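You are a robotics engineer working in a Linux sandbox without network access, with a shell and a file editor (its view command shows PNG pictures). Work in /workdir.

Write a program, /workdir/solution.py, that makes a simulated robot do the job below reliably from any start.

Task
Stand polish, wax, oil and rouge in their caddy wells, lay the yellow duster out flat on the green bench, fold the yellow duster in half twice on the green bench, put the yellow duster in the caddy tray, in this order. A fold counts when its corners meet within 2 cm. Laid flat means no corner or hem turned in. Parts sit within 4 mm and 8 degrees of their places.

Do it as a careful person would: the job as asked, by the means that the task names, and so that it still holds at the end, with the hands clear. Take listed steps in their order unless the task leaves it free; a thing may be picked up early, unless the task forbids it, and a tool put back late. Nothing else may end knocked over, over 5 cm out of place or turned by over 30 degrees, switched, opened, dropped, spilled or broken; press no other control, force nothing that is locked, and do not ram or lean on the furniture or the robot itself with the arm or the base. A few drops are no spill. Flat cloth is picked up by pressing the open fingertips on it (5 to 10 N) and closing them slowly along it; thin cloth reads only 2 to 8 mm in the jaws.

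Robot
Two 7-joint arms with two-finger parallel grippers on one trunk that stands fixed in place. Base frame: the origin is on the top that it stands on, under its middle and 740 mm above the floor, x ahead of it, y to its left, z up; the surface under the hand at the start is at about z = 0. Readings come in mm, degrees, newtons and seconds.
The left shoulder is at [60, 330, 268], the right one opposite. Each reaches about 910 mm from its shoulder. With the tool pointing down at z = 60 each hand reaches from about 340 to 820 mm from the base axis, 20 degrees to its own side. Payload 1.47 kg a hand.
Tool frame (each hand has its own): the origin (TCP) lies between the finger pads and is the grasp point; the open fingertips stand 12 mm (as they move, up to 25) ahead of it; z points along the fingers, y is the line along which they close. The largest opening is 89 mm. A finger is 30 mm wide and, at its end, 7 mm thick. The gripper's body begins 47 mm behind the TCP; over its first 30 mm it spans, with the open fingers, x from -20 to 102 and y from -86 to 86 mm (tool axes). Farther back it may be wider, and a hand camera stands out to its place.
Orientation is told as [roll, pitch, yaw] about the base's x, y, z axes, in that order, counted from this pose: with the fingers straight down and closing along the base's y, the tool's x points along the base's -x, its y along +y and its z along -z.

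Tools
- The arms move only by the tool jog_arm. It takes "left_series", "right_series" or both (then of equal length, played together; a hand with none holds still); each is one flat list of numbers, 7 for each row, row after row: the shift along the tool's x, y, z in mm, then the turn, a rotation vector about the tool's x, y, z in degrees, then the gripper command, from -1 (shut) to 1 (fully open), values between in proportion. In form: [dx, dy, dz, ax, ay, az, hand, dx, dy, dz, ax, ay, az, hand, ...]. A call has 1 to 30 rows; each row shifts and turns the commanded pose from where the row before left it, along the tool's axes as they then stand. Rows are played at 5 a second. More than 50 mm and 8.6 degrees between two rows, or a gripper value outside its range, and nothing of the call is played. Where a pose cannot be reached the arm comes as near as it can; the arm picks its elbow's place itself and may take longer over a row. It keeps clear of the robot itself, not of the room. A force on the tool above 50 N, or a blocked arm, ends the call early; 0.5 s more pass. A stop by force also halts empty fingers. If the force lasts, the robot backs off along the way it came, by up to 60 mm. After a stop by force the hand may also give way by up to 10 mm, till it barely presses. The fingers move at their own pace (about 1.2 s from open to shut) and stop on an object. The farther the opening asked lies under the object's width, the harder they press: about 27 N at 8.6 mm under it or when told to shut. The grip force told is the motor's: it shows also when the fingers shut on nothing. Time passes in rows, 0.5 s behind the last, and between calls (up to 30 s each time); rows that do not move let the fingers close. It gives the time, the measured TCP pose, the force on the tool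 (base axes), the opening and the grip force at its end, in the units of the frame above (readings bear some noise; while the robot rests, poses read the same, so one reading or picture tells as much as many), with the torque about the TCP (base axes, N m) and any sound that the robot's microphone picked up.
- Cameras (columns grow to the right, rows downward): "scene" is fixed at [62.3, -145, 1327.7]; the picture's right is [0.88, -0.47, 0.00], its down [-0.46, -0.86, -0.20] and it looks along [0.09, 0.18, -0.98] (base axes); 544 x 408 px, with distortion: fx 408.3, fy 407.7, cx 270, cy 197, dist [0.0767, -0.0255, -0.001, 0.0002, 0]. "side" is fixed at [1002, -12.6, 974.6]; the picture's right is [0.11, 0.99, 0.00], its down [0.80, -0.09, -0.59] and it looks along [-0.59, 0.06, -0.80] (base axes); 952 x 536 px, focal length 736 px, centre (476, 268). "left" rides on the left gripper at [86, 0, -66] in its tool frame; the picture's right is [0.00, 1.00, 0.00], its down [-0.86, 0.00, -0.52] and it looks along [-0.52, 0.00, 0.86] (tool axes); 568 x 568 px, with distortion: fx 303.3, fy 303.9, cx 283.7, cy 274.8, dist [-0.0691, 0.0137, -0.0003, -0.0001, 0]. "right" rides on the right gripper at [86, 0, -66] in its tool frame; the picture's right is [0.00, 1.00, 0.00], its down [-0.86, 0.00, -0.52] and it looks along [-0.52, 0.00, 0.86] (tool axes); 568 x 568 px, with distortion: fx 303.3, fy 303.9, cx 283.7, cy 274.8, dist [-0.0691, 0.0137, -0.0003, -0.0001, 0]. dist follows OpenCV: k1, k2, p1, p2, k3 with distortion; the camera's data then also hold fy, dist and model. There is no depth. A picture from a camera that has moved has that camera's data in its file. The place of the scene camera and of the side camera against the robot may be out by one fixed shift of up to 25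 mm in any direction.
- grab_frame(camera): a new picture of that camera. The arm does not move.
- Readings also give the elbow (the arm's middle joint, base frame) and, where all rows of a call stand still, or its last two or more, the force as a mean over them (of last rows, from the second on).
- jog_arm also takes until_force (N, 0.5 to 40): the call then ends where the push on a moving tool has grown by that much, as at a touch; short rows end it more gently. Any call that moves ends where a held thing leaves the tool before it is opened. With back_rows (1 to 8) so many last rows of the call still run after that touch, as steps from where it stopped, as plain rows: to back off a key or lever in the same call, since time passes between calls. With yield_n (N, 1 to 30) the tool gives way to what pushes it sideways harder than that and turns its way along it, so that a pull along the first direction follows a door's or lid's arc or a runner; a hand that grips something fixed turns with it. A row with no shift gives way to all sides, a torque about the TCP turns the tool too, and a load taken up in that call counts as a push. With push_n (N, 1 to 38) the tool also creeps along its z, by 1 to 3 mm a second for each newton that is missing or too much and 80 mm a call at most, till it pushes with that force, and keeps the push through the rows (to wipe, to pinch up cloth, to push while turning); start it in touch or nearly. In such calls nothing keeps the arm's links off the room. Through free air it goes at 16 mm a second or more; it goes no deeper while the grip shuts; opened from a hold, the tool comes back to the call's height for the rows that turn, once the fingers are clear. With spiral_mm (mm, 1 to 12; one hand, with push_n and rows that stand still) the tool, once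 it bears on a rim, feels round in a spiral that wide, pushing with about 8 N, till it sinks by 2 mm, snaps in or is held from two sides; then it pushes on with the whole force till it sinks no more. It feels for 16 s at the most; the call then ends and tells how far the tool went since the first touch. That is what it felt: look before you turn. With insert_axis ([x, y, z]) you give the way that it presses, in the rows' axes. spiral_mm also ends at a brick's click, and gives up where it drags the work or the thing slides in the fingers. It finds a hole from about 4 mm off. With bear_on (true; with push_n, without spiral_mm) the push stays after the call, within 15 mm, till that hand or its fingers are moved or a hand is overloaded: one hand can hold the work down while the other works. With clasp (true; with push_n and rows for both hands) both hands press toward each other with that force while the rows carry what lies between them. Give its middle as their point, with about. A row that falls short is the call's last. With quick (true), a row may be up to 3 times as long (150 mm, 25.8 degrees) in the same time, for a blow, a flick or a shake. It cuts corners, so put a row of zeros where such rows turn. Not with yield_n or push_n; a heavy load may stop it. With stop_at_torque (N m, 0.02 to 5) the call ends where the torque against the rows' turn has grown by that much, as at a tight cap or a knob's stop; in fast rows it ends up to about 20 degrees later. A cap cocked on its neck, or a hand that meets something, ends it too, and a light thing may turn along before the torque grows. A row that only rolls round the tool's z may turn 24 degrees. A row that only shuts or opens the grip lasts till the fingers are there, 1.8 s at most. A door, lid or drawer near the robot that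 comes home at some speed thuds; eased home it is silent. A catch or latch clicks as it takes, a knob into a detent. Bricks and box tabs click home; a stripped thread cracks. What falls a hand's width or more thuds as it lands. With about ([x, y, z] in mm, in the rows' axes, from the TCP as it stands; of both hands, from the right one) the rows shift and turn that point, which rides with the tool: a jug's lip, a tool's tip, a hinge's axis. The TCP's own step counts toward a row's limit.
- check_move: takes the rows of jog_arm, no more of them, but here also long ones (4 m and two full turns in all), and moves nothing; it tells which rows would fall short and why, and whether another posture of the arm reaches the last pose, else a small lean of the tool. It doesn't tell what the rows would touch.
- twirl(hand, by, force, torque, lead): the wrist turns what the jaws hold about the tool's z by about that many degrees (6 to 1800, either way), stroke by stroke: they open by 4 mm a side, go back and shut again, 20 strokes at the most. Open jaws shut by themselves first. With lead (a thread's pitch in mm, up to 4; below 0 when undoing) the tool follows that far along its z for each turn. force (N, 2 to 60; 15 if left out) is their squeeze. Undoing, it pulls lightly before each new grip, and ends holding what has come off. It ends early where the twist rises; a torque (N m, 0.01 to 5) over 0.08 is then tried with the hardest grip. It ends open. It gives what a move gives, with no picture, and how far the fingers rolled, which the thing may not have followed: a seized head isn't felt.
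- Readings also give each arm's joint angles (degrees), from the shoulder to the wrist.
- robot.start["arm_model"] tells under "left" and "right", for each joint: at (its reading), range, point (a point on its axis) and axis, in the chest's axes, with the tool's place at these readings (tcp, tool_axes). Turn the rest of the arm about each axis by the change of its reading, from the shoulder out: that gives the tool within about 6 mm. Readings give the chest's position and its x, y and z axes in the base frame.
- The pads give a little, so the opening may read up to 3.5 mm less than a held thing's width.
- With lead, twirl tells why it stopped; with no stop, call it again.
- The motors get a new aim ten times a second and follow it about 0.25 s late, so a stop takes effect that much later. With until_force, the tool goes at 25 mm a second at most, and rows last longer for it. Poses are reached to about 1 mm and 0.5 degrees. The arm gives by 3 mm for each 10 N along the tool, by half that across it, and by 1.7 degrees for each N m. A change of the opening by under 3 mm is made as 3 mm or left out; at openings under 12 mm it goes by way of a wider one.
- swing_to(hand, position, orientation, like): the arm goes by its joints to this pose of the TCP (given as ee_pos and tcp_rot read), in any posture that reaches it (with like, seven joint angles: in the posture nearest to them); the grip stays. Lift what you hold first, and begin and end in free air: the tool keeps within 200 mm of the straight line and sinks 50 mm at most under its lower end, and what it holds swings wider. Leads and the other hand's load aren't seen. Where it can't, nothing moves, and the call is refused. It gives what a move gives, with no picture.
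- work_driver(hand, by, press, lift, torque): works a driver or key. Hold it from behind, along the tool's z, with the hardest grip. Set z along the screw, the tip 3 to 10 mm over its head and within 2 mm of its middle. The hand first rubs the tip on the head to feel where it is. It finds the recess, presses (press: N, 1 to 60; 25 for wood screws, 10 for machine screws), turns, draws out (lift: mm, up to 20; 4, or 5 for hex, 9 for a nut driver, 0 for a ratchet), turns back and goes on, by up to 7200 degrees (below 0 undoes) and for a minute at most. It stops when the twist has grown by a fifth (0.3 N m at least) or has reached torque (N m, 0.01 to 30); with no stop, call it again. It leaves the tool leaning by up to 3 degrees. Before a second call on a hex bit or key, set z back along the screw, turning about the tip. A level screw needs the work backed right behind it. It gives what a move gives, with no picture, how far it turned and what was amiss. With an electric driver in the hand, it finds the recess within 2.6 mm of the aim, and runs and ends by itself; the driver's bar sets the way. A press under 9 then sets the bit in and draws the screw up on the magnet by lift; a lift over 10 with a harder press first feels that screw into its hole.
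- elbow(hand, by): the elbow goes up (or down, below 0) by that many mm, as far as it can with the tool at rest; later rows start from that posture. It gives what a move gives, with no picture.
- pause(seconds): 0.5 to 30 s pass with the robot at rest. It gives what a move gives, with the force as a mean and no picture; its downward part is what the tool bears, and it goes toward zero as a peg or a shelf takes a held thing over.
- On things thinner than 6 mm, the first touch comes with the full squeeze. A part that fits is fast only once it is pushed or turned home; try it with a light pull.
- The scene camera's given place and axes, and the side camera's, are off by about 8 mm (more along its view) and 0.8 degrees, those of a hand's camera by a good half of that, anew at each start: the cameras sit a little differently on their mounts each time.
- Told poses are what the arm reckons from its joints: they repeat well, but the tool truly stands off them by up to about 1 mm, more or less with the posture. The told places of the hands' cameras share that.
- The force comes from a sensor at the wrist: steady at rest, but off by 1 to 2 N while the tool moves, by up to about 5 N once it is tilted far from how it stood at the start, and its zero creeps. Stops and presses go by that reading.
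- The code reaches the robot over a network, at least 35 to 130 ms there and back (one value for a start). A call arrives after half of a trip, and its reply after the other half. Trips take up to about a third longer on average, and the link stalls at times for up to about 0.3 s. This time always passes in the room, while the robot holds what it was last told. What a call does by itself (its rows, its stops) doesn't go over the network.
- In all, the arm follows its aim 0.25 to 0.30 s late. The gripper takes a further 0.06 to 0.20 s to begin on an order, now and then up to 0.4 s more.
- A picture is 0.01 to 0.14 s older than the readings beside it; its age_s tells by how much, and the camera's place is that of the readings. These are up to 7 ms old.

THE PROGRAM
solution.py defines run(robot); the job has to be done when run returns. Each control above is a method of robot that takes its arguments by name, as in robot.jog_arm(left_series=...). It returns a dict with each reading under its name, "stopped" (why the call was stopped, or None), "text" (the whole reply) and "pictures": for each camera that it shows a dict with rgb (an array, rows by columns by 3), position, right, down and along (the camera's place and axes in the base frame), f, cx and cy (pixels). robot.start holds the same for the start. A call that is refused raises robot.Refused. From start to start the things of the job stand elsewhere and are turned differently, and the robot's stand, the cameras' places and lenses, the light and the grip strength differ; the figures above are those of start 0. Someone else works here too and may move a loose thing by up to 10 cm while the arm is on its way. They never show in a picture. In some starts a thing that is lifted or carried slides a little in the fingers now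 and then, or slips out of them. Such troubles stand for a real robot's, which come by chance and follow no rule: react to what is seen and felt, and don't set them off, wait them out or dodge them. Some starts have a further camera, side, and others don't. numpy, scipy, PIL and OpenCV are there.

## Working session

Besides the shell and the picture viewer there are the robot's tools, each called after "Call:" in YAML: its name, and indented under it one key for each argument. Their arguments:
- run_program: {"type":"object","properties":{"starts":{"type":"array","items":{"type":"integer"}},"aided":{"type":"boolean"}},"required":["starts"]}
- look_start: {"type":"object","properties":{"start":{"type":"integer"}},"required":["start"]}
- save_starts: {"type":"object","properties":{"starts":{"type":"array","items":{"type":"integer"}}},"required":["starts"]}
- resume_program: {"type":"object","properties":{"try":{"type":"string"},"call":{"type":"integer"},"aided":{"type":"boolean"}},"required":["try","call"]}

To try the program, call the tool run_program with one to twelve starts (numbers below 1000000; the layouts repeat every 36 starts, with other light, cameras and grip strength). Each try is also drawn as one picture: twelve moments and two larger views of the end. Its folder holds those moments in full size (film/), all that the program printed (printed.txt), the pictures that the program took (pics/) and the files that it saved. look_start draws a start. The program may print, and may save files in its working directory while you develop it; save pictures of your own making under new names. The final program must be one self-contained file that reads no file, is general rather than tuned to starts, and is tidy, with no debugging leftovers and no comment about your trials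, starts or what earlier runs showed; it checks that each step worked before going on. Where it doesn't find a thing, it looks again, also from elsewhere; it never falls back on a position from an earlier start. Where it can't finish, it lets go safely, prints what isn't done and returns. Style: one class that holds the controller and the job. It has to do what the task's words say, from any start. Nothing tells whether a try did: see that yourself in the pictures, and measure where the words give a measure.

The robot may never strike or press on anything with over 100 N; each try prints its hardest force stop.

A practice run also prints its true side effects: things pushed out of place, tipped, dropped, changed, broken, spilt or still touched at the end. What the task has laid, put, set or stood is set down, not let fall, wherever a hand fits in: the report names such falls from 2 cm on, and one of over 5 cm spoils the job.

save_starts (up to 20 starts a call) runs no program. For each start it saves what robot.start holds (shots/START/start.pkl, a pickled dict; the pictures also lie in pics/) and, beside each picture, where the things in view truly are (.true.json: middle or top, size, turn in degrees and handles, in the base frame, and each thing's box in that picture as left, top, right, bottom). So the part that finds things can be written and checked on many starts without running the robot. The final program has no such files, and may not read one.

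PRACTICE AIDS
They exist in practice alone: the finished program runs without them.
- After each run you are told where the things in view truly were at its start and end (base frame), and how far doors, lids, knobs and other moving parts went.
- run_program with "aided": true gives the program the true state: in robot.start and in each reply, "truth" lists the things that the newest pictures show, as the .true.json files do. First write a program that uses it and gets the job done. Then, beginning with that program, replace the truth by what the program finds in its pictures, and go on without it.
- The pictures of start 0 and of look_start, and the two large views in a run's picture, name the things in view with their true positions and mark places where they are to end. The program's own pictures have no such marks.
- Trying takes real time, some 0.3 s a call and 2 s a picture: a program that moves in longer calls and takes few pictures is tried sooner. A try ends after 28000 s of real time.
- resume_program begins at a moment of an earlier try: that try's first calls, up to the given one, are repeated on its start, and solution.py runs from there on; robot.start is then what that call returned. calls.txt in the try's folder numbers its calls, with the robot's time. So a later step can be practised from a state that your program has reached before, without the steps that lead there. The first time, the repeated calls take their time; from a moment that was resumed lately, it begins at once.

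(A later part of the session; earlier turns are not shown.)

```bash
cd /workdir; cat src/e_cloth.py
```

```text
    # ---------------------------------------------------------------- handling cloth

    def measure_bench(self):
        """Find the bench's far edge, the board's edge, and the place for the duster between them."""
        self.mark("bench")
        view = self.look_from([400, 20, 560], [400, -80, 0], 180)
        xs, ys = np.arange(280, 720), np.arange(-250, 260)
        colours = self.plan_view(view, xs, ys, 0)
        green = np.sign(colours[..., 1] - 1.22 * colours[..., 0]) * (self.yellowness(colours) < 0.3)
        self.brink = xs[0] + np.median(np.argmax(np.cumsum(green[:, :300], 0), 0))
        self.board_edge = ys[0] + np.median(np.argmax(np.cumsum(green[:240], 1), 1))
        self.spot = np.array([self.brink - 14, self.board_edge - 35]) - DUSTER / 2
        self.note("bench", self.brink, self.board_edge)

    def look_at_duster(self):
        """A picture from above and the duster's outline in it; it looks from elsewhere if need be."""
        x, y = self.spot
        for eye, target in (([x - 15, y + 100], [x - 15, y]), ([x, self.caddy[1] - 40], [x, self.caddy[1] - 40]),
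                            ([x - 60, y + 60], [x - 100, y - 200])):
            view = self.look_from([*eye, 560], [*target, 0], 180)
            ring = self.outline(view)
            if ring is not None and ring[:, 1].mean() < target[1] + 260:
                self.straighten("right")
                return view, ring
        self.rounds -= 15
        raise Hitch("the duster is nowhere to be seen")

    def floor_at(self, place):
        local = (place - self.caddy[:2]) @ rot([0, 0, self.caddy[2]])[:2, :2]
        return CADDY_FLOOR if np.all(np.abs(local) < CADDY_HALF) else 0.0

    def can_pinch(self, hand, place, yaw, width):
        point = np.array([*place, FINGERTIP + 2 + self.floor_at(place)])
        fingers = place + np.outer([-1, 1], across(toward(yaw))) * (width / 2 + 4)
        spread = 15 * abs(toward(yaw)[1]) + 6
        astride = fingers[:, 1].min() - spread < self.board_edge < fingers[:, 1].max() + spread
        return (self.can_reach(hand, point, tool(yaw)) and abs(self.roll_at(hand, point, tool(yaw))) < 165
                and fingers[:, 0].max() < self.brink - 2 and not astride
                and self.clearance(point, tool(yaw), width, self.obstacles(self.poses)) > 8)

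    def cloth_axes(self, hand, yaw, lean=(0, 0)):
        return tool(yaw, lean) @ rot([0, self.splay * (hand == "right"), 0])

    def press(self, grips, width, push, lean=(0, 0), splay=0):
        """Press the fingertips on the cloth; grips are (place, yaw)."""
        floor, self.splay = {hand: self.floor_at(place) for hand, (place, _) in grips.items()}, splay
        self.move({hand: [(self.off_wall(hand, [*place, 130 + 3 * floor[hand]], tool(yaw)), self.cloth_axes(hand, yaw, lean), width)]
                   for hand, (place, yaw) in grips.items()})
        for hand in grips:
            self.straighten(hand)
        self.move({hand: [([*place, floor[hand] + 68],), ([*place, floor[hand] + 48],)] for hand, (place, _) in grips.items()})
        self.move({hand: [([*place, floor[hand] + fingertip(width) + 5],)] for hand, (place, _) in grips.items()}, step=4, until_force=6)
        self.move({hand: [(None, None, None, 3)] for hand in grips}, push_n=push)

    def pinch(self, grips, width, push=9, splay=0):
        """Press the open fingertips on the cloth, shut them and lift a little."""
        self.press(grips, width, push, splay=splay)
        self.shut(grips, push, rows=6 if width < 55 else int(width / 5))

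    def shut(self, hands, push, shift=(0, 0), rows=6):
        if self.move({hand: [(self.pos(hand) + [*shift, 0], None, 0, rows), (None, None, None, 3)] for hand in hands}, push_n=push):
            self.move({hand: [(None, None, 0, 5)] for hand in hands}, push_n=push)
        self.note("pinched", [(hand, self.pos(hand), self.force(hand), self.opening(hand)) for hand in hands])
        self.check_hold(hands)
        self.move({hand: [(self.pos(hand) + 35 * UP,)] for hand in hands}, yield_n=30)
        self.note("lifted", [self.opening(hand) for hand in hands])
        self.check_hold(hands)

    def lift_off(self, hands):
        self.move({hand: [([*self.pos(hand)[:2], 90],)] for hand in hands}, yield_n=30)

    def check_hold(self, hands):
        for hand in hands:
            if not self.has_cloth(hand):
                raise Hitch(f"the {hand} hand has no proper hold of the duster")

    def let_go(self):
        """Set down whatever cloth the hands have, well on the bench, and take them up."""
        holding = [hand for hand in HANDS if self.has_cloth(hand)]
        self.grip.update({hand: 2.0 for hand in HANDS if self.grip[hand] == 0 and hand not in holding})
        if holding:
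            middle = np.mean([self.pos(hand) for hand in holding], 0)
            shift = np.array([min(420 - middle[0], 0), 0, 0]) * (middle[2] > 80 or self.overboard)
            heights = [330] * self.overboard + [min(middle[2], 150)]
            self.move({hand: [(self.off_wall(hand, [*(self.pos(hand) + shift)[:2], z], self.ori(hand)),) for z in heights] for hand in holding})
            self.move({hand: [([*self.pos(hand)[:2], FINGERTIP + 16],)] for hand in holding}, step=5, until_force=5)
        self.overboard = False
        self.grip.update({hand: max(self.grip[hand], 2.0) for hand in HANDS})
        self.move({hand: [(None, None, 50, 4)] for hand in HANDS}, yield_n=30)
        self.move({hand: [(self.off_wall(hand, [*self.pos(hand)[:2], max(self.pos(hand)[2], 170)], self.ori(hand)),)] for hand in HANDS},
                  yield_n=30)

    def carry(self, stages, twist, step=25.0):
        """Move the hands as the ends of a bar.

        A stage is (middle, heading from the right hand to the left, gap, lean toward +x, opening, rows);
        twist is each hand's yaw against the bar.
        """
        paths = {hand: [] for hand in twist}
        for stage in stages:
            middle, angle, gap, lean, width, rows = (*stage, None, None, None)[:6]
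            for hand in twist:
                point = middle + np.r_[toward(angle), 0] * SIDE_OF[hand] * gap / 2
                paths[hand].append((point, self.cloth_axes(hand, angle + twist[hand], (lean or 0, 0)), width, rows))
        self.move(paths, step=step)

    def bar(self):
        span = self.pos("left") - self.pos("right")
        return (self.pos("left") + self.pos("right")) / 2, (heading(span) + 90) % 360 - 90, np.linalg.norm(span)

    def swing_bar(self, middle, angle, gap, twist):
        """Take the hands to another place and heading without their coming nearer to each other."""
        start, turn, _ = self.bar()
        stages = []
        for share in np.linspace(0, 1, 2 + int(abs(angle - turn) // 20))[1:]:
            point, now = start + share * (middle - start), turn + share * (angle - turn)
            for hand in HANDS:
                end = point + np.r_[toward(now), 0] * SIDE_OF[hand] * gap / 2
                point += self.off_wall(hand, end, tool(now + twist[hand])) - end
            stages.append((point, now, gap))
        self.carry(stages, twist, step=35)

    def draw_in(self, y, gap, twist, hang, end, lean):
        """Let down beyond the bench's edge what hangs so far below the hands, and draw it in up to end.

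        The edge strokes the hems straight, where landing end on could turn them under.
        """
        out, slant = self.brink + 26, 0.1 * hang
        self.check_hold(twist)
        self.overboard = True
        self.carry([([out, y, hang + 22], 90, gap, slant), ([out, y, hang + 22], 90, gap, slant, None, 3)], twist)
        self.snap("side", "hung")
        self.carry([([out, y, 80], 90, gap, 18), ([out - 60, y, 55], 90, gap, 18), ([end, y, 38], 90, gap, lean)], twist)
        self.check_hold(twist)
        self.overboard = False

    # ---------------------------------------------------------------- laying it flat

    @staticmethod
    def corner_grip(ring, tip, partner, width, least=14):
        """The place nearest to a tip where both fingers, closing across the line to the partner, stand on cloth."""
        along, contour = unit(partner - tip), ring.astype(np.float32)

        def cost(offset):
            fingers = tip + offset[0] * along + np.outer(offset[1] + np.array([-1, 1]) * (width / 2 + 3), across(along))
            depth = min(cv2.pointPolygonTest(contour, tuple(map(float, finger)), True) for finger in fingers)
            return offset[0] + 0.7 * abs(offset[1]) + 3 * max(4 - depth, 0)

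        ahead, aside = min(((ahead, aside) for ahead in range(least, 58, 4) for aside in range(-42, 43, 2)), key=cost)
        return tip + ahead * along + aside * across(along)

    def twist_for(self, places, width):
        """Yaws against the bar with which both hands can pinch at these places and swing it level, or None."""
        span = places["left"] - places["right"]
        angle = (heading(span) + 90) % 360 - 90
        for twists, least in (((180, 0), 150), ((0, 0), 190), ((180, 180), 190), ((0, 180), 270)):
            twist = dict(zip(HANDS, twists))
            rolls = [[self.roll_at(hand, np.array([*place, 100]), tool(turn + twist[hand]))
                      for place, turn in ((places[hand], angle), (self.spot + [0, 150 * SIDE_OF[hand]], 90))] for hand in HANDS]
            if np.linalg.norm(span) > least and np.abs(np.diff(rolls)).max() < 160 and all(
                    self.can_pinch(hand, places[hand], angle + twist[hand], width) for hand in HANDS):
                return twist
        return None

    def best_pair(self, ring, tips, tried, width):
        """Where to pinch the two tips most likely to be the ends of one hem, and the twist; or None."""
        pairs = []
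        for left in tips:
            for right in tips:
                span = left["place"] - right["place"]
                chord, slant = np.linalg.norm(span), abs((heading(span) + 90) % 360 - 180)
                if chord < 185 or slant > (105 if chord > 280 and span[0] > 0 else 72):
                    continue
                steps = (left["index"] - right["index"]) % len(ring)
                way = 2.0 * min(steps, len(ring) - steps)
                straight = np.exp(-(((way - chord) / 30) ** 2))
                stale = sum(np.linalg.norm(tip["place"] - place) < 60 for tip in (left, right) for place in tried)
                worth = (left["odds"] + right["odds"] + straight * (0.5 + 1.5 * np.exp(-(((way - DUSTER) / 12) ** 2)))
                         - 0.9 * (chord > DUSTER + 20) - 0.3 * stale - 0.002 * slant + self.rng.uniform(0, 0.2))
                pairs.append((worth, left["place"], right["place"]))
        self.note("tips", [(t["place"], round(t["odds"], 2)) for t in tips])
        for worth, left, right in sorted(pairs, key=lambda pair: -pair[0]):
            places = {"left": self.corner_grip(ring, left, right, width), "right": self.corner_grip(ring, right, left, width)}
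            twist = self.twist_for(places, width)
            if twist:
                self.note("pair", worth, places, twist, "width", width)
                return places, twist
        return None

    def draw_out(self, ring, tips):
        """Hang the duster from one place and trail it across the bench."""
        x, y = self.spot
        grips = [(tip["place"] + unit(sum(tip["edges"])) * (BITE / 2 + 4), heading(sum(tip["edges"])) % 180 + 90)
                 for tip in sorted(tips, key=lambda tip: -tip["odds"] - self.rng.uniform(0, 0.3))]
        grips += [(point + unit(ring.mean(0) - point) * 40, yaw) for point in self.rng.permutation(ring)[:30] for yaw in (180, 90, 270)]
        hands = HANDS[::-1] if ring[:, 1].mean() < self.board_edge - 50 else HANDS
        hand, place, yaw = next(((hand, *grip) for grip in grips for hand in hands if self.can_pinch(hand, *grip, BITE)), (None,) * 3)
        if hand is None:
            raise Hitch("no part of the duster can be reached")
        self.note("draw out", hand, place)
        self.move({other: [self.park(other)] for other in HANDS if other != hand})
        self.pinch({hand: (place, yaw)}, BITE)
        start, end = ([x - 20, -300], [x - 20, y + 140]) if hand == "right" else ([x - 20, y + 160], [x - 20, y - 120])
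        self.go(hand, (self.off_wall(hand, [*place, 200], tool(yaw)),), ([*start, 470], tool(180)), step=35)
        self.check_hold([hand])
        self.go(hand, ([*np.add(start, end) / 2, 200],), ([*end, FINGERTIP + 10],), (None, None, BITE + 10, 4), ([*end, 150],), step=25)

    def hang_taut(self, places, twist, width):
        """Pinch the duster at both places, lift it and stretch it; returns the gap between the hands."""
        angle = heading(places["left"] - places["right"])
        self.pinch({hand: (places[hand], angle + twist[hand]) for hand in HANDS}, width)
        self.swing_bar(np.array([self.spot[0] - 30, self.spot[1], 370]), 90, max(self.bar()[2] - 10, 150), twist)
        self.check_hold(HANDS)
        gap = self.bar()[2]
        self.move({hand: [(self.pos(hand) + [0, SIDE_OF[hand] * max(380 - gap, 2) / 2, 0],)] for hand in HANDS}, step=5, until_force=2.5)
        self.check_hold(HANDS)
        return self.bar()[2] - 6

    def lay_outward(self, gap, twist, over):
        """Trail the hanging duster away from the robot; returns where the hands let go.

        With over they do so beyond the bench's edge, where the pinched rim falls open.
        """
        self.note("stretched", gap, "over", over, [self.opening(h) for h in HANDS])
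        y = max(self.spot[1], gap / 2 - 252)
        start, end = (self.spot[0] - 165, self.brink + 22) if over else (self.spot[0] - 195, self.brink - 80)
        self.carry([([start, y, 350], 90, gap, -35), ([start, y, 345], 90, gap, -35, None, 4), ([start + 105, y, 290], 90, gap, -15),
                    ([end - 70, y, 75], 90, gap, 15), ([end, y, 38], 90, gap, 15)], twist)
        self.check_hold(HANDS)
        self.carry([([end + 18, y, 40], 90, gap, 15, 36, 4), ([end + 18, y, 40], 90, gap, 15, None, 2),
                    ([end + 30, y, 80], 90, gap, 15), ([end, y, 150], 90, gap, 15)], twist)
        return [np.array([end + 15, y + side * (gap / 2 + 15)]) for side in (1, -1)]

    def by_hem(self, ring, width, last):
        """Lift a duster that lies roughly square by its near or its left hem and lay it anew; returns which, or None.

        What is turned in falls out if it hangs free, so the fuller hem is taken, and rather not the same twice.
        """
        corners, _, wavy = self.quadrangle(ring)
        if wavy > 50 or self.cover(ring) < 0.45:
            return None
        corners = np.roll(corners, -np.argmax((corners + np.roll(corners, -1, 0))[:, 1]), 0)
        blunt = np.linalg.norm(ring[:, None] - corners, axis=2).min(0)
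        hems = {"left": [0, 1], "near": [1, 2]}
        length = {name: np.linalg.norm(np.subtract(*corners[ends])) for name, ends in hems.items()}
        worth = {name: length[name] - 2 * blunt[ends].sum() - 25 * last[-2:].count(name) + self.rng.uniform(0, 15) for name, ends in hems.items()}
        name, other = sorted(hems, key=worth.get, reverse=True)
        places = {hand: self.corner_grip(ring, *corners[hems[name]][::SIDE_OF[hand]], width, 44 if length[name] > 270 else 14) for hand in HANDS}
        twist = self.twist_for(places, width)
        if not twist:
            return None
        self.note("pair", name, places, twist, "width", width, length, worth)
        gap = self.hang_taut(places, twist, width)
        self.lay_outward(gap, twist, gap < 330 and length[other] > 205)
        return name

    def haul_in(self, ring):
        """Slide a duster that reaches over the bench's edge or the board to its place; returns the shift, or None."""
        if np.sum(ring[:, 0] > self.brink - 2) < 5 and (ring[:, 1].max() < self.board_edge - 4 or self.cover(ring) < 0.6):
            return None
        if ring[:, 1].min() > self.board_edge - 280:
            return None
        places = {hand: np.array([ring[np.abs(ring[:, 1] - y) < 15, 0].min() + 25, y])
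                  for hand, y in (("left", min(ring[:, 1].max(), self.board_edge) - 48), ("right", ring[:, 1].min() + 48))}
        middle, span = (places["left"] + places["right"]) / 2, places["left"] - places["right"]
        shift = self.spot - [DUSTER / 2 - 25, 0] - [middle[0], (ring[:, 1].min() + ring[:, 1].max()) / 2]
        shift = np.clip(shift, [max(-140, 232 - ring[:, 0].min()), -60], [0, 60])
        turn = rot([0, 0, np.clip(90 - heading(span), -15, 15)])[:2, :2]
        ends = {hand: middle + shift + turn @ (places[hand] - middle) for hand in HANDS}
        if span[1] < 180 or np.linalg.norm(shift) < 8 or not all(
                self.can_pinch(hand, at[hand], 180, 14) for hand in HANDS for at in (places, ends)):
            return None
        self.note("haul", places, shift)
        self.press({hand: (places[hand], 180) for hand in HANDS}, 14, 5)
        self.move({hand: [([*ends[hand], self.pos(hand)[2]],), (None, None, None, 2)] for hand in HANDS}, step=12, push_n=5)
        self.persist(self.lift_off, HANDS)
        return shift

    @staticmethod
    def cover(ring):
        return cv2.contourArea(ring.astype(np.float32)) / DUSTER**2

    def lies_flat(self, ring):
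        corners, blunt, wavy = self.quadrangle(ring)
        sides = np.linalg.norm(corners - np.roll(corners, 1, 0), axis=1)
        self.note("flat?", corners, sides, "blunt", blunt, "wavy", wavy, "cover", 100 * self.cover(ring))
        on_bench = np.all(ring.max(0) < [self.brink + 6, self.board_edge + 2])
        return on_bench and self.cover(ring) > 1 and sides.min() > DUSTER - 4 and blunt < 10.5 and wavy < 12

    def spread(self):
        """Lay the duster out flat; returns its outline."""
        tried, hems, covers = [], [], []
        while self.rounds > 0:
            self.rounds -= 1
            try:
                self.mark("look")
                view, ring = self.look_at_duster()
                for _ in range(2):
                    shift = self.haul_in(ring)
                    if shift is None:
                        break
                    tried = [place + shift for place in tried]
                    self.mark("hauled")
                    view, ring = self.look_at_duster()
                if self.lies_flat(ring):
                    return ring
                covers.append(self.cover(ring))
                stuck = len(covers) > 5 and max(covers[-5:]) < min(max(covers[:-5]) + 0.04, 0.75)
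                width = self.rng.choice([BITE, BITE + 8])
                hems.append(None if stuck else self.by_hem(ring, width, hems))
                if hems[-1]:
                    continue
                tips = self.tips(view, ring)
                pair = None if stuck or ring[:, 1].mean() > self.board_edge else self.best_pair(ring, tips, tried, width)
                if pair:
                    tried += pair[0].values()
                    tried = 2 * self.lay_outward(self.hang_taut(*pair, width), pair[1], False)
                else:
                    tried, covers = [], []
                    self.draw_out(ring, tips)
            except Hitch as hitch:
                self.note("HITCH", hitch)
                self.persist(self.let_go)
        raise Hitch("the duster would not lie flat")

    # ---------------------------------------------------------------- folding it

    @staticmethod
    def midline(corners, direction):
        """Ends of the outline's middle line that runs most nearly along direction: (left, right)."""
        middles = (corners + np.roll(corners, -1, 0)) / 2
        k = np.argmax((middles - np.roll(middles, 2, 0)) @ direction)
        return middles[k], middles[k - 2]

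    def lay_folded(self, y, gap, twist):
        """Lay down the duster as it hangs from its middle line; returns where its middle should be."""
        end = self.brink - 185
        self.draw_in(y, gap, twist, 178, end, 20)
        self.carry([([end - 10, y, 40], 90, gap, 20, 40, 4), ([end - 10, y, 40], 90, gap, 20, None, 2),
                    ([end - 10, y, 75], 90, gap, 20), ([end - 10, y, 130], 90, gap, 20)], twist)
        return np.array([end + 60, y])

    def check_fold(self, place, folds, floor=0.0):
        """Look at the folded duster; returns its corners if its layers lie on one another."""
        view = self.look_from([place[0] - 20, place[1] + 20 * (folds == 1), floor + (440, 320)[folds - 1]], [*place, floor], 180)
        ring = self.outline(view, floor + 4 * folds)
        if ring is None:
            raise Hitch("the duster is not where it was laid")
        corners, blunt, wavy = self.quadrangle(ring)
        excess = np.sort(np.linalg.norm(corners - np.roll(corners, 1, 0), axis=1)) - DUSTER / np.array([2, 2, folds, folds])
        self.note("folded", corners, "excess", excess, "blunt", blunt, "wavy", wavy)
        self.untidy = max(-5 - excess.min(), excess.max() - (14, 9)[folds - 1], blunt - 13, wavy - 11)
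        if self.untidy > np.interp(self.rounds, (8, 35), (25, 0)):
            raise Hitch("the duster's corners do not meet")
        return corners

    def fold_once(self, corners):
        """Lift the duster by its middle line, so that its halves hang together, and lay it down."""
        ends = self.midline(corners, toward(90))
        line, twist = unit(ends[0] - ends[1]), {"left": 180, "right": 0}
        self.pinch({hand: (end - SIDE_OF[hand] * 14 * line, heading(line) + twist[hand]) for hand, end in zip(HANDS, ends)}, 52)
        middle, angle, gap = self.bar()
        self.carry([([*middle[:2], 200], angle, gap)], twist)
        place = self.lay_folded(self.spot[1], gap, twist)
        self.mark("fold1")
        return self.check_fold(place, 1)

    def unpinch(self):
        """Set a freshly pinched ridge down again and smooth it out."""
        self.move({hand: [(self.pos(hand) - 33 * UP,)] for hand in HANDS}, step=5, until_force=6)
        self.grip.update(dict.fromkeys(HANDS, 2.0))
        self.move({hand: [(None, None, None, 3), (None, None, 85, 18), (None, None, None, 2)] for hand in HANDS}, push_n=9)
        self.persist(self.lift_off, HANDS)

    def fold_again(self, corners):
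        """The same across the strip, once the jaws at its open side read both layers."""
        twist = {"left": 180, "right": 180}
        for tries_left in range(3, -1, -1):
            ends = self.midline(corners, toward(0))
            line, (width, push, inset) = unit(ends[0] - ends[1]), self.f2()
            self.pinch({"left": (ends[0] - inset * line, heading(line) + 180), "right": (ends[1] + 14 * line, heading(line) + 180)}, width, push, 22)
            self.snap("left", "lifted2")
            if 4.4 < self.opening("left") < 6.6 or not tries_left:
                break
            self.unpinch()
            self.mark("fold1")
            corners = self.check_fold(corners.mean(0), 1)
        (middle, angle, gap), y = self.bar(), self.board_edge - 140
        self.carry([([*middle[:2], 205], angle, gap)], twist)
        self.swing_bar(np.array([480, y, 205]), 90, gap, twist)
        self.note("hanging", [self.opening(hand) for hand in HANDS])
        place = self.lay_folded(y, gap, twist)
        self.mark("fold2")
        return self.check_fold(place, 2)

    # ---------------------------------------------------------------- putting it in the tray

    def slide_out(self, corners):
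        """Slide the folded duster until its loose hems reach over the bench's edge; returns y of its four corners."""
        near, far = self.midline(corners, toward(180))
        middle, angle = (near + far) / 2, heading(far - near)
        corner = (max(corners, key=sum) - middle) @ rot([0, 0, angle])[:2, :2]
        goal = np.array([self.brink + self.v["ov"] - corner[0], middle[1]])
        self.press({"left": (middle, 180 + angle)}, 80, 6)
        height = self.pos("left")[2]
        self.go("left", ([*goal, height], tool(180), None, 8), (None, None, None, 2), push_n=6)
        self.persist(self.lift_off, ["left"])
        self.snap("left", "slid")
        return goal[1] + corner[1]

    def take_corners(self, y):
        """Take the overhanging corners by their faces, the lower finger coming up from beneath them."""
        pitch, depth, low = self.v["cl"]
        axes = rot([0, 0, -15]) @ tool(180, (0, pitch - 90))

        def at(back, height, width):
            """The pose by the lower fingertip."""
            tip = np.array([self.brink + 20, y - depth, height]) + back * np.r_[toward(75), 0]
            return tip + axes @ [0, width / 2, -fingertip(width)], axes, width

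        self.go("left", ([self.brink + 30, y + 20, 150], axes, OPEN), at(55, 20, OPEN))
        self.straighten("left")
        if self.go("left", at(55, -low, OPEN), at(0, -low, OPEN), (*at(0, -low / 2, 70), 3), (*at(4, 3, 40), 3), step=10, until_force=8):
            self.go("left", (self.pos("left") + [30, 30, 0],), step=10, yield_n=10)
            raise Hitch("the hand met something at the bench's edge")
        self.snap("left", "under")
        self.go("left", (*at(4, 3, 0), 5), (None, None, None, 3))
        self.note("pinched", [("left", self.pos("left"), self.force("left"), self.opening("left"))])
        self.snap("left", "clamped")
        self.check_hold(["left"])

    def stow(self, corners):
        """Take the folded duster by its four corners and lay it in the tray."""
        self.take_corners(self.slide_out(corners))
        way, middle = toward(217 + self.caddy[2]), self.on_caddy(self.caddy, TRAY)[:2]
        slant, tilt = self.v["dr"]

        def at(x, y, height, lean):
            """The pose by the fingertips over the tray, with the duster's diagonal hanging from them."""
            axes = tool(heading(way) + 90, -lean * way) @ rot([0, tilt, 0])
            return self.on_caddy(self.caddy, TRAY + [x, y], CADDY_FLOOR + height) - FINGERTIP * axes[:, 2], axes

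        point = self.pos("left")
        self.go("left", (point + [-10, -10, 50],), ([*(point[:2] - 80), 250], tool(135) @ rot([0, tilt, 0])), (point * [0, 1, 0] + [530, 0, 290],),
                at(70, 66, 245, 0), (None, None, None, 3), step=25)
        self.snap("side", "hung")
        self.snap("left", "hung")
        self.go("left", at(90, 86, 218, 5), at(85, 81, 195, 8), at(8, 22, 100, slant), at(-58, -27, 18, slant), step=15)
        self.check_hold(["left"])
        self.snap("left", "laid")
        point = self.pos("left")
        self.grip["left"] = 2.0
        self.go("left", (point + [*(10 * way), 3], None, 28, 4), (None, None, None, 2), (point + [*(25 * way), 40],), (point + [*(35 * way), 120],), step=15)
        self.mark("stowed")
        corners = self.check_fold(middle, 2, CADDY_FLOOR)
        if np.any(np.abs((corners - middle) @ rot([0, 0, self.caddy[2]])[:2, :2]) > TRAY_HALF + 4):
            raise Hitch("the duster is not within the tray")

    # ---------------------------------------------------------------- the job

    def see_to_duster(self):
        """Spread, fold and stow the duster, beginning anew whenever a step comes out badly."""
        self.persist(self.measure_bench)
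        while True:
            corners = self.quadrangle(self.spread())[0]
            self.note("FLAT")
            try:
                return self.stow(self.fold_again(self.fold_once(corners)))
            except Hitch as hitch:
                self.note("CYCLE HITCH", hitch)
                self.persist(self.let_go)

    def work(self):
        """Do the job; returns what is left undone."""
        undone = []
        try:
            self.persist(self.fill_wells)
            self.see_to_duster()
            if self.untidy > 0:
                undone.append("the duster is in the tray, but its corners may not meet")
        except Hitch as hitch:
            undone.append(f"the duster is not folded in the tray: {hitch}")
        try:
            self.persist(self.let_go)
            poses = self.persist(self.find_parts, PARTS)
            undone += [f"the {name} is not in its well" for name in PARTS if not self.in_well(name, poses.get(name))]
            self.move({hand: [self.park(hand)] for hand in HANDS})
        except Hitch as hitch:
            undone.append(f"the parts could not be checked: {hitch}")
        return undone
```

```bash
cd /workdir; MAX=1700 python3 dev/seq.py 041 43 45 46 47 49 50 51 52
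```

```text
== 43 bench@148/504r |150:l22 D p7 |163:l30 n78w52 p4/14 s296 |175:l36 f93w52 p6/4 s289 |187:l36 f128w52 p2/4 s212 |200:l61 LEFTn4w44 p2/4 s218O |214:l61 |222:h84 n90w52 p3/3 s291 |237:l59 n78w44 p7/8 s248 |252:l63 NEARn103w52 p3/2 s254O |267:l59 |276:h87 LEFTn6w44 p8/2 H(stopped in row 1 (left hand): the held thing) |290:l86 |299:h89 LEFTn13w44 p3/8 s218O |313:l65 |321:h100[1,6,1,1] FLAT p3/3 |334:F1(2,2) [[2.0,2.1,4.1,4.8]b4.1w5.7 
    F2[63,10,12] p8/7 [7.2,3.2] H(lift_off stopped in row 2 (right hand): the ) |347:F1(1,19) [[0.3,1.7,-7.8,4.1]b5.1w8.8 H(the duster's corners do not meet) |351:l50 NEARn87w52 p5/5 s237 |364:l41 n92w44 p2/3 s306 |376:l49 n122w44 p2/8 s274 |389:l72 NEARn97w52 p6/12 s268O |403:l59 |412:h99[6,-8,1,1] |421:h98[5,1,1,1] LEFTn-1w44 p2/2 s243O
== 45 bench@111/432r |114:l20 D p4 |127:l32 n69w44 p12/3 s372 |142:l41 |150:h49 n34w52 p4/2 s292 |162:l80 NEARn85w44 p1/2 s257O H(stopped in row 6 (left hand): the held thing) |178:l18 D p9 |190:l30 n76w52 p8/11 s179 |202:l29 f101w44 p11/3 s357 |214:l53 f129w44 p3/8 s302 |227:l74 NEARn98w44 p3/7 s249O |243:l58 |252:h90 |262:h91 LEFTn-3w52 p2/2 s249O |276:l72 |284:h100[1,2,9,1] FLAT p2/3 |298:F1(1,7) [[2.2,3.0,3.1,5.9]b3.0w6.0 
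    F2[57,10,12] p6/8 [3.6,2.7] H(lift_off stopped in row 2 (right hand): the ) |311:F1(3,7) [[1.5,1.7,-1.7,0.0]b3.0w6.5 
    F2[60,10,12] p7/12 [6.8,11.6] H(lift_off stopped in row 2 (right hand): the ) |324:F1(1,6) [[2.1,2.9,-27.8,-13.5]b3.7w5.7 H(the duster's corners do not meet) |328:l47 NEARn89w52 p5/3 s242 |341:l46 NEARn81w44 p8/2 s228 |354:l78 NEARn91w52 p2/2 s247O |368:l71 |376:h100[1,2,8,1] FLAT p3/2 |390:F1(5,7) [[3.3,3.5,4.7,9.1]b4.0w5.4 
    F2[60,10,12] p6/6 [5.6,3.6] |408:F2(9) [[-2.6,2.9,4.0,5.2]b5.3w3.4 p4 |433:ST(9) [[0.7,1.8,4.1,4.5]b4.0w3.4 STOWED bench@436/3296r
== 46 bench@215/641r |217:l21 D p7 |230:l41 n104w52 p8/5 s260 |243:l49 LEFTn28w44 p7/2 s270O |257:l63 |265:h98[1,1,1,5] NEARn88w44 p2/2 s242O |281:l72 |289:h98[1,1,6,1] LEFTn0w52 p7/6 H(stopped in row 1 (right hand): the held thin) |302:l94 LEFTn1w52 p2/2 s245O |316:l72 |324:h99[1,2,1,17] FLAT p2/2 |337:F1(2,17) [[0.6,0.7,3.2,7.1]b3.6w5.4 
    F2[57,10,12] p5/5 [3.1,2.1] H(lift_off stopped in row 2 (right hand): the ) |350:F1(2,20) [[1.1,2.1,-25.3,4.2]b4.3w16.1 H(the duster's corners do not meet) |354:l49 NEARn89w52 p7/8 s239 |367:l41 f90w52 p13/9 s305 |379:l48 NEARn98w52 p3/8 s241 |391:l79 NEARn89w44 p2/2 s241O |405:l71 |413:h99[1,2,1,15] FLAT p2/2 |427:F1(1,31) [[-1.1,0.6,5.1,6.6]b3.2w6.1 
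    F2[63,10,12] p12/3 [12.2,2.8] H(lift_off stopped in row 2 (right hand): the ) |440:F1(1,30) [[-0.6,1.6,-23.7,-4.5]b3.1w12.7 H(the duster's corners do not meet) |444:l49 NEARn86w52 p4/7 s243
== 47 bench@106/414r |108:l23 D p6 |121:l41 n101w52 p5/2 s255 |133:l52 f88w52 p12/4 s260 |145:l55 NEARn91w52 p4/3 s208O |160:l53 |169:h87 |177:h88 LEFTn-6w44 p7/5 s243O |191:l65 |199:h99[4,1,1,1] FLAT p6/2 |213:F1(2,5) [[0.2,0.3,4.0,5.9]b3.5w5.6 
    F2[63,10,12] p4/6 [4.3,4.3] H(lift_off stopped in row 2 (right hand): the ) |226:F1(5,16) [[-1.6,3.0,-1.8,0.1]b7.2w6.8 
    F2[63,10,12] p12/7 [11.9,6.4] H(lift_off stopped in row 2 (right hand): the ) |239:F1(2,18) [[-1.3,1.3,-2.5,5.0]b6.8w5.8 
    F2[63,10,12] p13/8 [13.3,7.5] H(lift_off stopped in row 2 (right hand): the ) |252:F1(3,14) [[0.8,1.8,-2.7,3.4]b7.5w6.7 
    F2[63,10,12] p13/7 [12.5,5.2] |271:F2(186) [[-14.3,-7.2,39.5,55.7]b17.0w30.2 H(the duster's corners do not meet) |276:l34 f97w52 p6/11 s195 |289:l25 f108w44 p8/8 s224 |302:l27 f107w44 p6/12 s295 |315:l32 |324:h33 n48w52 p2/8 s159 |337:l33 n154w44 p6/8 s225 |349:l41 |357:h43 n135w44 p7/5 s315
== 49 bench@91/353r |93:l22 D p8 |105:l36 n99w52 p5/2 s266 |118:l57 n93w44 p3/2 s274 |133:l78 n89w44 p2/3 s294 |148:l82 NEARn89w52 p2/2 s245O |164:l73 |172:h100[1,1,2,2] FLAT p2/3 |186:F1(2,3) [[-0.2,2.6,5.3,6.6]b6.9w5.3 
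    F2[60,10,12] p10/6 [4.1,3.1] H(lift_off stopped in row 2 (right hand): the ) |199:F1(3,10) [[-0.1,1.8,-3.8,0.3]b5.8w8.5 
    F2[57,10,12] p7/5 [4.3,3.1] H(lift_off stopped in row 2 (right hand): the ) |212:F1(3,11) [[-1.0,2.7,-8.2,3.7]b5.6w11.3 H(the duster's corners do not meet) |216:l50 NEARn90w44 p8/3 s235 |229:l33 f81w44 p9/2 s302 |241:l41 f88w52 p7/3 s300 |253:l42 f83w44 p13/3 s297 |265:l47 f87w52 p6/4 s304 |278:l40 D p2 |291:l32 n89w44 p8/3 s346 |304:l38 f97w52 p8/8 s313 |317:l35 f105w44 p6/8 H(stopped in row 1 (right hand): the held thin) |330:l35 f103w44 p12/8 s245 |343:l71 n76w44 p3/2 s300
== 50 bench@331/1078r |334:l23 D p7 |347:l33 n116w44 p2/6 s374 |362:l42 f126w52 p2/8 s301 |376:l53 n132w44 p3/8 s365 |391:l50 n66w52 p9/3 s286 |406:l67 |416:h76 NEARn91w52 H(stopped in row 3 (left hand): the held thing) |428:l75 NEARn91w44 H(stopped in row 2 (left hand): the held thing) |440:l75 NEARn90w44 p2/2 s242O |455:l71 |463:h100[6,1,1,1] FLAT p2/2 |477:F1(1,3) [[2.3,2.8,3.9,6.6]b3.7w4.7 
    F2[63,10,12] p6/8 [5.2,7.2] |494:F2(109) [[31.6,31.6,39.0,39.0]binfwinf H(the duster's corners do not meet) |498:l29 f92w52 p3/4 s164 |511:l26 f90w44 p8/4 s222 |523:l46 n104w44 p4/8 s267 |535:l51 n89w52 p3/3 s281
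== 51 bench@89/359r |91:l21 D p3 |103:l28 n69w52 p4/4 s308 |115:l46 n61w44 p7/3 s174 |128:l58 n76w44 p3/3 s284 |141:l67 |149:h68 NEARn88w52 p8/5 s250 |164:l61 NEARn90w44 p8/6 s240O |177:l67 |185:h99[1,10,7,1] FLAT p4/3 |198:F1(1,23) [[0.8,1.0,3.4,4.2]b7.6w16.9 H(the duster's corners do not meet) |202:l50 NEARn87w44 p12/8 s242 |215:l46 f88w44 p8/7 s319 |227:l43 f96w52 p3/13 s308 |239:l64 f89w52 p14/4 H(l) |253:l16 D p8 |265:l32 n76w52 p14/4 s342 |278:l48 n135w52 p3/10 s279 |290:l60 NEARn101w44 p7/3 s250O |305:l52 |314:h91 |323:h90 LEFTn7w44 p8/9 s209O |337:l69 |345:h98[1,1,3,1] FLAT p3/2 |358:F1(5,32) [[-1.4,1.9,1.0,2.0]b3.9w5.9 
    F2[63,10,12] p13/8 [12.9,3.9] H(lift_off stopped in row 2 (left hand): the h) |371:F1(8,30) [[-0.4,1.3,-2.4,1.3]b5.2w5.5 
    F2[57,10,12] p13/7 [12.9,3.6] H(lift_off stopped in row 2 (left hand): the h) |384:F1(12,30) [[0.2,1.3,-2.2,2.0]b7.3w7.0 
    F2[60,10,12] p13/6 [12.3,5.1] H(lift_off stopped in row 2 (left hand): the h) |397:F1(13,27) [[0.8,2.5,-3.4,2.1]b9.4w7.4 
    F2[60,10,12] p13/12 [12.9,11.7] |416:F2(205) [[-8.6,-1.8,31.4,45.7]b3.6w53.5 H(the duster's corners do not meet)
== 52 bench@111/389r |113:l23 D p8 |126:l43 n99w52 p2/2 s265 |140:l82 n77w44 p3/2 s267 |155:l64 |163:h72 NEARn88w52 p2/4 s254O |178:l60 |181:l60 |183:l60 H(the duster is nowhere to be seen) |187:l60 |189:l60 |191:l60 H(the duster is nowhere to be seen) |195:l60 |197:l60 |200:l60 H(the duster is nowhere to be seen) |205:l60 |207:l60 |210:l60 H(the duster is nowhere to be seen) |215:l60 |217:l60 |220:l60 H(the duster is nowhere to be seen) H(the duster would not lie flat)
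```

```bash
cd /workdir; cat src/a_head.py src/b_motion.py; cat src/xb.py src/x8.py src/dev.py src/f_run.py
```

```text
"""Fill the polishing caddy, then spread the duster, fold it twice and lay it in the tray.

Lengths are in mm and angles in degrees, in the robot's base frame.
"""
import re

import cv2
import numpy as np
from scipy.spatial import cKDTree
from scipy.spatial.transform import Rotation

HANDS = ("left", "right")
SIDE_OF = {"left": 1, "right": -1}
SHOULDER = {"left": np.array([60.0, 330.0, 268.0]), "right": np.array([60.0, -330.0, 268.0])}
UPPER_ARM, FOREARM, WRIST_BACK, WRIST_ASIDE = 297.7, 351.2, 247.0, 76.0
REACH = 120.0, 636.0        # from the shoulder to the wrist
ELBOW_LEAN = 120.0          # an upper arm that leans farther back comes near the wall
OPEN = 88.7
FINGERTIP = 25.0            # ahead of the TCP, with the jaws nearly shut
CAMERA = np.array([86.0, 0.0, -66.0])
FINGER_ROW = 340            # the hand camera sees its own fingers below this row
DOWN = np.diag([-1.0, 1.0, -1.0])
UP = np.array([0.0, 0.0, 1.0])

# The caddy in its own frame: the wells lie along y at the low end of x.
CADDY_HALF, CADDY_TOP, CADDY_FLOOR = np.array([142.0, 112.0]), 41.0, 14.0
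TRAY, TRAY_HALF = np.array([29.0, 0.0]), np.array([107.0, 106.0])
WELLS = {name: np.array([-109.0, y]) for name, y in (("polish", -85), ("wax", -23), ("oil", 29), ("rouge", 84))}

# Each part by its width in the jaws, the height of the grip over its foot, the paints that it is known
# by with their heights, and its profile from the foot up: (height, radius, paint up to there).
PLAIN, BLUE, RED, GREEN, ORANGE, BLACK, WHITE, BRIGHT = range(8)
PARTS = {
    "polish": dict(width=38, grip=57, keys=[(BLUE, 46), (RED, 91)], profile=[
        (0, 19, PLAIN), (27, 19, PLAIN), (66, 19, BLUE), (80, 9, PLAIN), (84, 11, PLAIN), (95, 11, RED), (95, 0, RED)]),
    "wax": dict(width=48, grip=52, keys=[(GREEN, 49)], lying=[(BRIGHT, 31), (GREEN, 49)], profile=[
        (0, 23.7, PLAIN), (18, 23.7, PLAIN), (43.5, 23.7, WHITE), (44, 24.2, GREEN), (50, 24.2, GREEN), (50, 0, GREEN)]),
    "oil": dict(width=20, grip=55, keys=[(ORANGE, 41), (BLACK, 64)], profile=[
        (0, 10, PLAIN), (30, 10, WHITE), (52, 10, ORANGE), (58, 10, PLAIN), (66, 5.5, BLACK), (73, 5.5, BLACK),
        (74, 2.8, PLAIN), (88, 1.6, PLAIN), (88, 0, PLAIN)]),
    "rouge": dict(width=24, grip=61, keys=[(RED, 35)], profile=[
        (0, 11, RED), (1, 11.8, RED), (69, 11.8, RED), (70, 11, RED), (70, 0, RED)]),
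}
BENCH_COLOUR = np.array([60.0, 88.0, 76.0])

DUSTER = 330.0              # length of a hem
BITE = 44.0                 # opening from which cloth is pinched
MAP_X, MAP_Y = (100, 700), (-480, 560)


class Hitch(Exception):
    """A step did not go as planned and has to be tried again."""


def rot(vector):
    return Rotation.from_rotvec(np.asarray(vector, float), degrees=True).as_matrix()


def unit(vector):
    vector = np.asarray(vector, float)
    return vector / np.maximum(np.linalg.norm(vector, axis=-1, keepdims=True), 1e-9)


def heading(vector):
    return np.degrees(np.arctan2(vector[1], vector[0]))


def toward(angle):
    return np.array([np.cos(np.radians(angle)), np.sin(np.radians(angle))])


def across(vector):
    """The plane vector turned a quarter turn to the left."""
    return np.asarray(vector) @ [[0.0, 1.0], [-1.0, 0.0]]


def ramp(value, low, high):
    return np.clip((value - low) / (high - low), 0, 1)


def fingertip(width):
    """How far the fingertips stand ahead of the TCP at this opening."""
    return FINGERTIP * np.sqrt(1 - (width / 101) ** 2)


def tool(yaw, lean=(0.0, 0.0)):
    """Fingers down, the camera facing yaw; lean swings the fingertips toward +x and +y."""
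    return rot([lean[1], -lean[0], 0]) @ rot([0, 0, yaw]) @ DOWN


class CaddyJob:
    """The controller of both arms and the job that they do."""

    def __init__(self, robot):
        self.robot = robot
        self.now = dict(robot.start)
        self.grip = {hand: OPEN for hand in HANDS}
        self.mount = np.zeros(6)        # shift and turn of the left camera from its told place
        self.balance = None             # gains that give the bench its known colour
        self.meshes = {name: self.mesh(name) for name in PARTS}
        self.caddy = None               # x, y and turn
        self.poses = {}                 # of the parts, as last seen
        self.brink = None               # x of the bench's far edge
        self.board_edge = None          # y up to which the bench is clear
        self.spot = None                # middle of the place for the spread duster
        self.rounds = 70                # tries left for spreading it
        self.overboard = False          # whether it may hang over the bench's edge
        self.rng = np.random.default_rng(0)

    # ---------------------------------------------------------------- arms

    def call(self, name, **arguments):
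        try:
            reply = getattr(self.robot, name)(**arguments)
        except self.robot.Refused as refusal:
            raise Hitch(f"{name} was refused: {refusal}") from None
        self.now.update(reply)
        return reply

    def persist(self, step, *arguments, tries=3):
        """Do a step, beginning it anew after a hitch."""
        for _ in range(tries - 1):
            try:
                return step(*arguments)
            except Hitch as hitch:
                self.note("AGAIN", step.__name__, hitch)
                continue
        return step(*arguments)

    def pos(self, hand):
        return np.array(self.now[hand + "_ee_pos"], float)

    def ori(self, hand):
        return Rotation.from_euler("xyz", self.now[hand + "_tcp_rot"], degrees=True).as_matrix() @ DOWN

    def force(self, hand):
        return np.array(self.now[hand + "_wrist_force"], float)

    def opening(self, hand):
        return self.now[hand + "_opening"]

    def has_cloth(self, hand):
        return self.grip[hand] == 0 and 1 < self.opening(hand) < 20

    @staticmethod
    def split(axes):
        """An orientation as the swing of the fingers out of the vertical and the yaw."""
        pivot = np.cross(axes[:, 2], UP)
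        swing = unit(pivot) * np.degrees(np.arctan2(np.linalg.norm(pivot), -axes[2, 2]))
        return swing, heading((rot(-swing) @ axes @ DOWN)[:, 0])

    @staticmethod
    def arm_shape(hand, point, axes):
        """Azimuth of the arm's plane, angle of the upper arm in it, and distance to the wrist."""
        wrist = point - WRIST_BACK * axes[:, 2] - SHOULDER[hand]
        out = unit(wrist * [1, 1, 0])
        wrist = wrist + WRIST_ASIDE * unit(np.cross(axes[:, 2], np.cross(out, UP)))
        reach = np.linalg.norm(wrist)
        bend = np.arccos(np.clip((UPPER_ARM**2 + reach**2 - FOREARM**2) / (2 * UPPER_ARM * reach), -1, 1))
        return heading(out), np.degrees(bend + np.arctan2(wrist[2], wrist @ out)), reach

    def elbow_lean(self, hand, point, axes):
        """How far back the upper arm may lean; the arm does not always turn fully to the side."""
        wrist = point - WRIST_BACK * axes[:, 2]
        return self.arm_shape(hand, point - [0, 0.4 * (wrist[1] - SHOULDER[hand][1]), 0], axes)[1]

    def can_reach(self, hand, point, axes):
        point = np.asarray(point, float)
        return self.elbow_lean(hand, point, axes) < ELBOW_LEAN + 3 and REACH[0] < self.arm_shape(hand, point, axes)[2] < REACH[1]

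    def off_wall(self, hand, point, axes):
        """The point, moved out from the shoulder until the elbow keeps clear of the wall."""
        point = np.array(point, float)
        out = unit((point - SHOULDER[hand]) * [1, 0.4, 0])
        while self.elbow_lean(hand, point, axes) > ELBOW_LEAN:
            point += 2 * out
        return point

    def roll_at(self, hand, point, axes):
        """About what the last joint reads at this pose."""
        turn = self.split(axes)[1] - self.arm_shape(hand, point, axes)[0]
        return SIDE_OF[hand] * (turn % 360 - 180)

    def leg(self, hand, start, end):
        """The poses between two poses, as a function of the share of the way gone."""
        (swing0, yaw0), (swing1, yaw1) = self.split(start[1]), self.split(end[1])
        rolls = [SIDE_OF[hand] * self.roll_at(hand, *pose) for pose in (start, end)]
        if np.allclose(start[0], self.pos(hand)):
            rolls[0] += 360 * round((SIDE_OF[hand] * self.now[hand + "_joint angles"][6] - rolls[0]) / 360) * (abs(rolls[0]) > 120)
        azimuth, most = self.arm_shape(hand, *start)[0], max(155, *np.abs(rolls))
        turn = rolls[1] - rolls[0] + self.arm_shape(hand, *end)[0] - azimuth
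        slack = [np.linalg.norm(self.off_wall(hand, *pose) - pose[0]) for pose in (start, end)]

        def pose_at(share):
            point, swing = start[0] + share * (end[0] - start[0]), rot(swing0 + share * (swing1 - swing0))
            roll = rolls[0] + share * turn - self.arm_shape(hand, point, swing @ DOWN)[0] + azimuth
            axes = swing @ rot([0, 0, yaw0 + share * turn + np.clip(roll, -most, most) - roll]) @ DOWN
            push = self.off_wall(hand, point, axes) - point
            needed = np.linalg.norm(push) - np.interp(share, (0, 1), slack)
            return point + unit(push) * max(needed, 0), axes

        return pose_at, np.linalg.norm(end[0] - start[0]), np.hypot(turn, np.linalg.norm(swing1 - swing0))

    def rows_for(self, paths, step):
        """Rows for jog_arm, the waypoint that each leads to, and where they end.

        A path is a list of (point, axes, opening, least number of rows); None keeps what there is.
        """
        state = {hand: (self.pos(hand), self.ori(hand), self.grip[hand]) for hand in paths}
        rows, leads = {hand: [] for hand in paths}, []
        for index, stage in enumerate(zip(*paths.values())):
            legs, count = {}, 1
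            for hand, waypoint in zip(paths, stage):
                *goal, least = (*waypoint, None, None, None)[:4]
                goal = [old if new is None else np.asarray(new, float) for old, new in zip(state[hand], goal)]
                pose_at, length, angle = self.leg(hand, state[hand][:2], goal[:2])
                count = max(count, least or 1, int(np.ceil(length / step)), int(np.ceil(angle / 7.5)))
                legs[hand] = pose_at, state[hand][2] if least else goal[2], goal[2]
                state[hand] = goal
            while True:
                shares = np.linspace(0, 1, count + 1)
                poses = {hand: [pose_at(share) for share in shares] for hand, (pose_at, _, _) in legs.items()}
                if all(np.linalg.norm(b[0] - a[0]) < 49 and np.trace(a[1].T @ b[1]) > 1 + 2 * np.cos(np.radians(8.4))
                       for way in poses.values() for a, b in zip(way, way[1:])):
                    break
                count += 1
            leads += [index] * count
            for hand, way in poses.items():
                for (p0, r0), (p1, r1), width in zip(way, way[1:], np.interp(shares[1:], (0, 1), legs[hand][1:])):
                    turn = Rotation.from_matrix(r0.T @ r1).as_rotvec(degrees=True)
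                    rows[hand].append([*(r0.T @ (p1 - p0)), *turn, np.clip(2 * width / OPEN - 1, -1, 1)])
        return rows, leads, state

    def move(self, paths, step=40.0, **options):
        """Play the paths together. With options, returns why the call stopped, if it did."""
        rows, leads, ends = self.rows_for(paths, step)
        for first in range(0, len(leads), 30):
            series = {hand + "_series": np.ravel(rows[hand][first:first + 30]).tolist() for hand in paths}
            stopped = self.call("jog_arm", **series, **options)["stopped"]
            if stopped:
                break
        if stopped and "left the tool" in stopped:
            # Cloth that only settles in the jaws is told of in the same words.
            pinching = [hand for hand in paths if self.grip[hand] == 0]
            if not pinching or not all(map(self.has_cloth, pinching)):
                raise Hitch(stopped)
            row = re.search(r"row (\d+)", stopped)
            index = leads[min(first + (int(row[1]) - 1 if row else 30), len(leads) - 1)]
            self.note("settled", stopped[:40], [self.opening(hand) for hand in paths])
            return self.move({hand: path[index:] for hand, path in paths.items()}, step, **options)
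        if stopped and (not options or "limit" in stopped or "blocked" in stopped):
            raise Hitch(stopped)
        for hand, (point, _, width) in ends.items():
            self.grip[hand] = float(width)
            if not options and np.linalg.norm(self.pos(hand) - point) > 12:
                raise Hitch(f"the {hand} hand fell short")
        return stopped

    def go(self, hand, *waypoints, **options):
        return self.move({hand: waypoints}, **options)

    def straighten(self, hand):
        """Bring the elbow back over the line from the shoulder to the wrist."""
        azimuth = self.arm_shape(hand, self.pos(hand), self.ori(hand))[0]
        if abs(self.now[hand + "_joint angles"][0] + SIDE_OF[hand] * azimuth) > 30:
            self.call("elbow", hand=hand, by=150)

    @staticmethod
    def viewpoint(eye, target, yaw):
        """Tool pose that puts the camera at eye, the part of its picture above the fingers on target."""
        along = unit(np.subtract(target, eye))
        right = np.r_[across(toward(yaw)), 0]
        right = unit(right - along * (right @ along))
        axes = np.column_stack([np.cross(right, along), right, along]) @ rot([0, 12, 0])
        return eye - axes @ CAMERA, axes

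    def park(self, hand):
        point = [370, 330, 300] if hand == "left" else [370, -430, 260]
        return point, tool(180), OPEN

FULL = dict(polish='brass polish bottle', wax='wax tin', oil='small oil bottle', rouge='red rouge bar')
class TimeUp(Exception): pass
class X(Dev):
    limit = 2100
    def mark(self, tag):
        self.tag = tag
        if tag == "look" and time.time() - self.t0 > self.limit: raise TimeUp
    def picture(self):
        v = Dev.picture(self); key = self.tag.split("_")[0]
        if key in FULL:
            t = self.tr(FULL[key])
            if t: self.note("PART", self.tag, t["centre"], t["yaw"], t["tilt"])
        elif key not in ("survey", "obl") and self.tr("duster"):
            t = self.tr("duster"); c = np.array(t["own_corners"])
            self.note("TRUE", self.tag, c.astype(int), t["top_z"], 100 * t["lies_open"], "max", np.linalg.norm(c - c[:, None], axis=2).max())
        return v
    def f2(self):
        v = self.v["f2"]; v = v if isinstance(v, tuple) else v.pop(0) if self.v.get("seq") else v[self.rng.integers(len(v))]
        self.note("F2", v); return v
    def check_fold(self, place, folds, floor=0.0):
        tag = self.tag
        if folds == 2:
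            self.tag = "obl_" + tag; c = np.add(place, [-84, -84] if floor else [84, 84])
            try: self.look_from([c[0] + (60 if floor else -15), c[1] + (20 if floor else 60), floor + 175], [*c, floor], 180 if floor else 230)
            except Hitch as e: self.note("obl", e)
            self.tag = tag
        try: return Dev.check_fold(self, place, folds, floor)
        except Hitch as e:
            t = self.tr("duster"); c = np.array(t["own_corners"]) if t else None
            if folds == 2 and not floor and t and np.linalg.norm(c - c[:, None], axis=2).max() < 36 and hasattr(self, "last"):
                self.note("HITCH", "ignored", e); return self.last
            raise
    def quadrangle(self, ring):
        r = Dev.quadrangle(ring); self.last = r[0]; return r
def run(robot):
    j = X(robot); j.rng = rng = np.random.default_rng(int(robot.start["pictures"]["left"]["rgb"].sum())); j.limit = 3000
    j.v = dict(f2=[(57, 10, 12), (60, 10, 12), (60, 10, 12), (63, 10, 12)], ov=41, cl=(27, 40, 50), dr=(15, 28))
    try: j.note("MISSING", j.persist(j.fill_wells))
    except Hitch as e: j.note("FAILED", e)
    try:
        while True:
            j.rounds = 70
            try: j.see_to_duster(); j.note("STOWED")
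            except Hitch as e: j.note("FAILED", e); break
    except TimeUp: pass


import time, pickle, json
class Dev(CaddyJob):
    def __init__(self, robot):
        super().__init__(robot); self.n = 0; self.t0 = time.time(); self.tag = ""
        for h in HANDS:
            o = self.opening(h); self.grip[h] = OPEN if o > 80 else 0 if o < 15 else o
    def call(self, name, **kw):
        r = super().call(name, **kw); self.n += 1
        if name == "grab_frame":
            cam = kw["camera"]; d = dict(r["pictures"][cam])
            d.update(tag=self.tag, cam=cam, truth=r.get("truth"), n=self.n, mount=self.mount, caddy=self.caddy, spot=self.spot, now={k: v for k, v in self.now.items() if k.startswith(("left", "right"))})
            d["rgb"] = cv2.imencode(".png", d["rgb"][..., ::-1])[1].tobytes()
            pickle.dump(d, open("p%03d_%s_%s.pkl" % (self.n, cam, self.tag), "wb"))
        elif name != "check_move":
            print(self.n, r["t"], name, r["stopped"], *[(self.now[h + "_ee_pos"], self.now[h + "_joint angles"], self.now[h + "_elbow"], self.now[h + "_opening"], self.now[h + "_wrist_force"]) for h in HANDS], file=open("moves.txt", "a"))
            for h in HANDS:
                if r[h + "_elbow"][0] < -100: self.note("ELBOW", h, r[h + "_elbow"], self.pos(h))
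        return r
    def note(self, *a):
        f = lambda x: np.round(x, 1).tolist() if isinstance(x, (np.ndarray, float, np.floating)) else [f(y) for y in x] if isinstance(x, (list, tuple)) else {k: f(v) for k, v in x.items()} if isinstance(x, dict) else x
        print("[%d %.0fs %.0fr]" % (self.n, self.now["t"], time.time() - self.t0), *[f(x) for x in a], file=open("log.txt", "a"))
    def mark(self, tag): self.tag = tag
    def tr(self, name):
        for t in self.now.get("truth") or []:
            if name in t["name"]: return t
    def snap(self, cam, tag):
        self.tag = tag
        try: self.call("grab_frame", camera=cam)
        except Hitch: return
        t = self.tr("duster")
        if t: self.note("snap", tag, np.array(t["own_corners"]).astype(int), t["top_z"], t["lies_open"])


def run(robot):
    undone = CaddyJob(robot).work()
    print("Not done: " + "; ".join(undone) if undone else "The job is done.")
```

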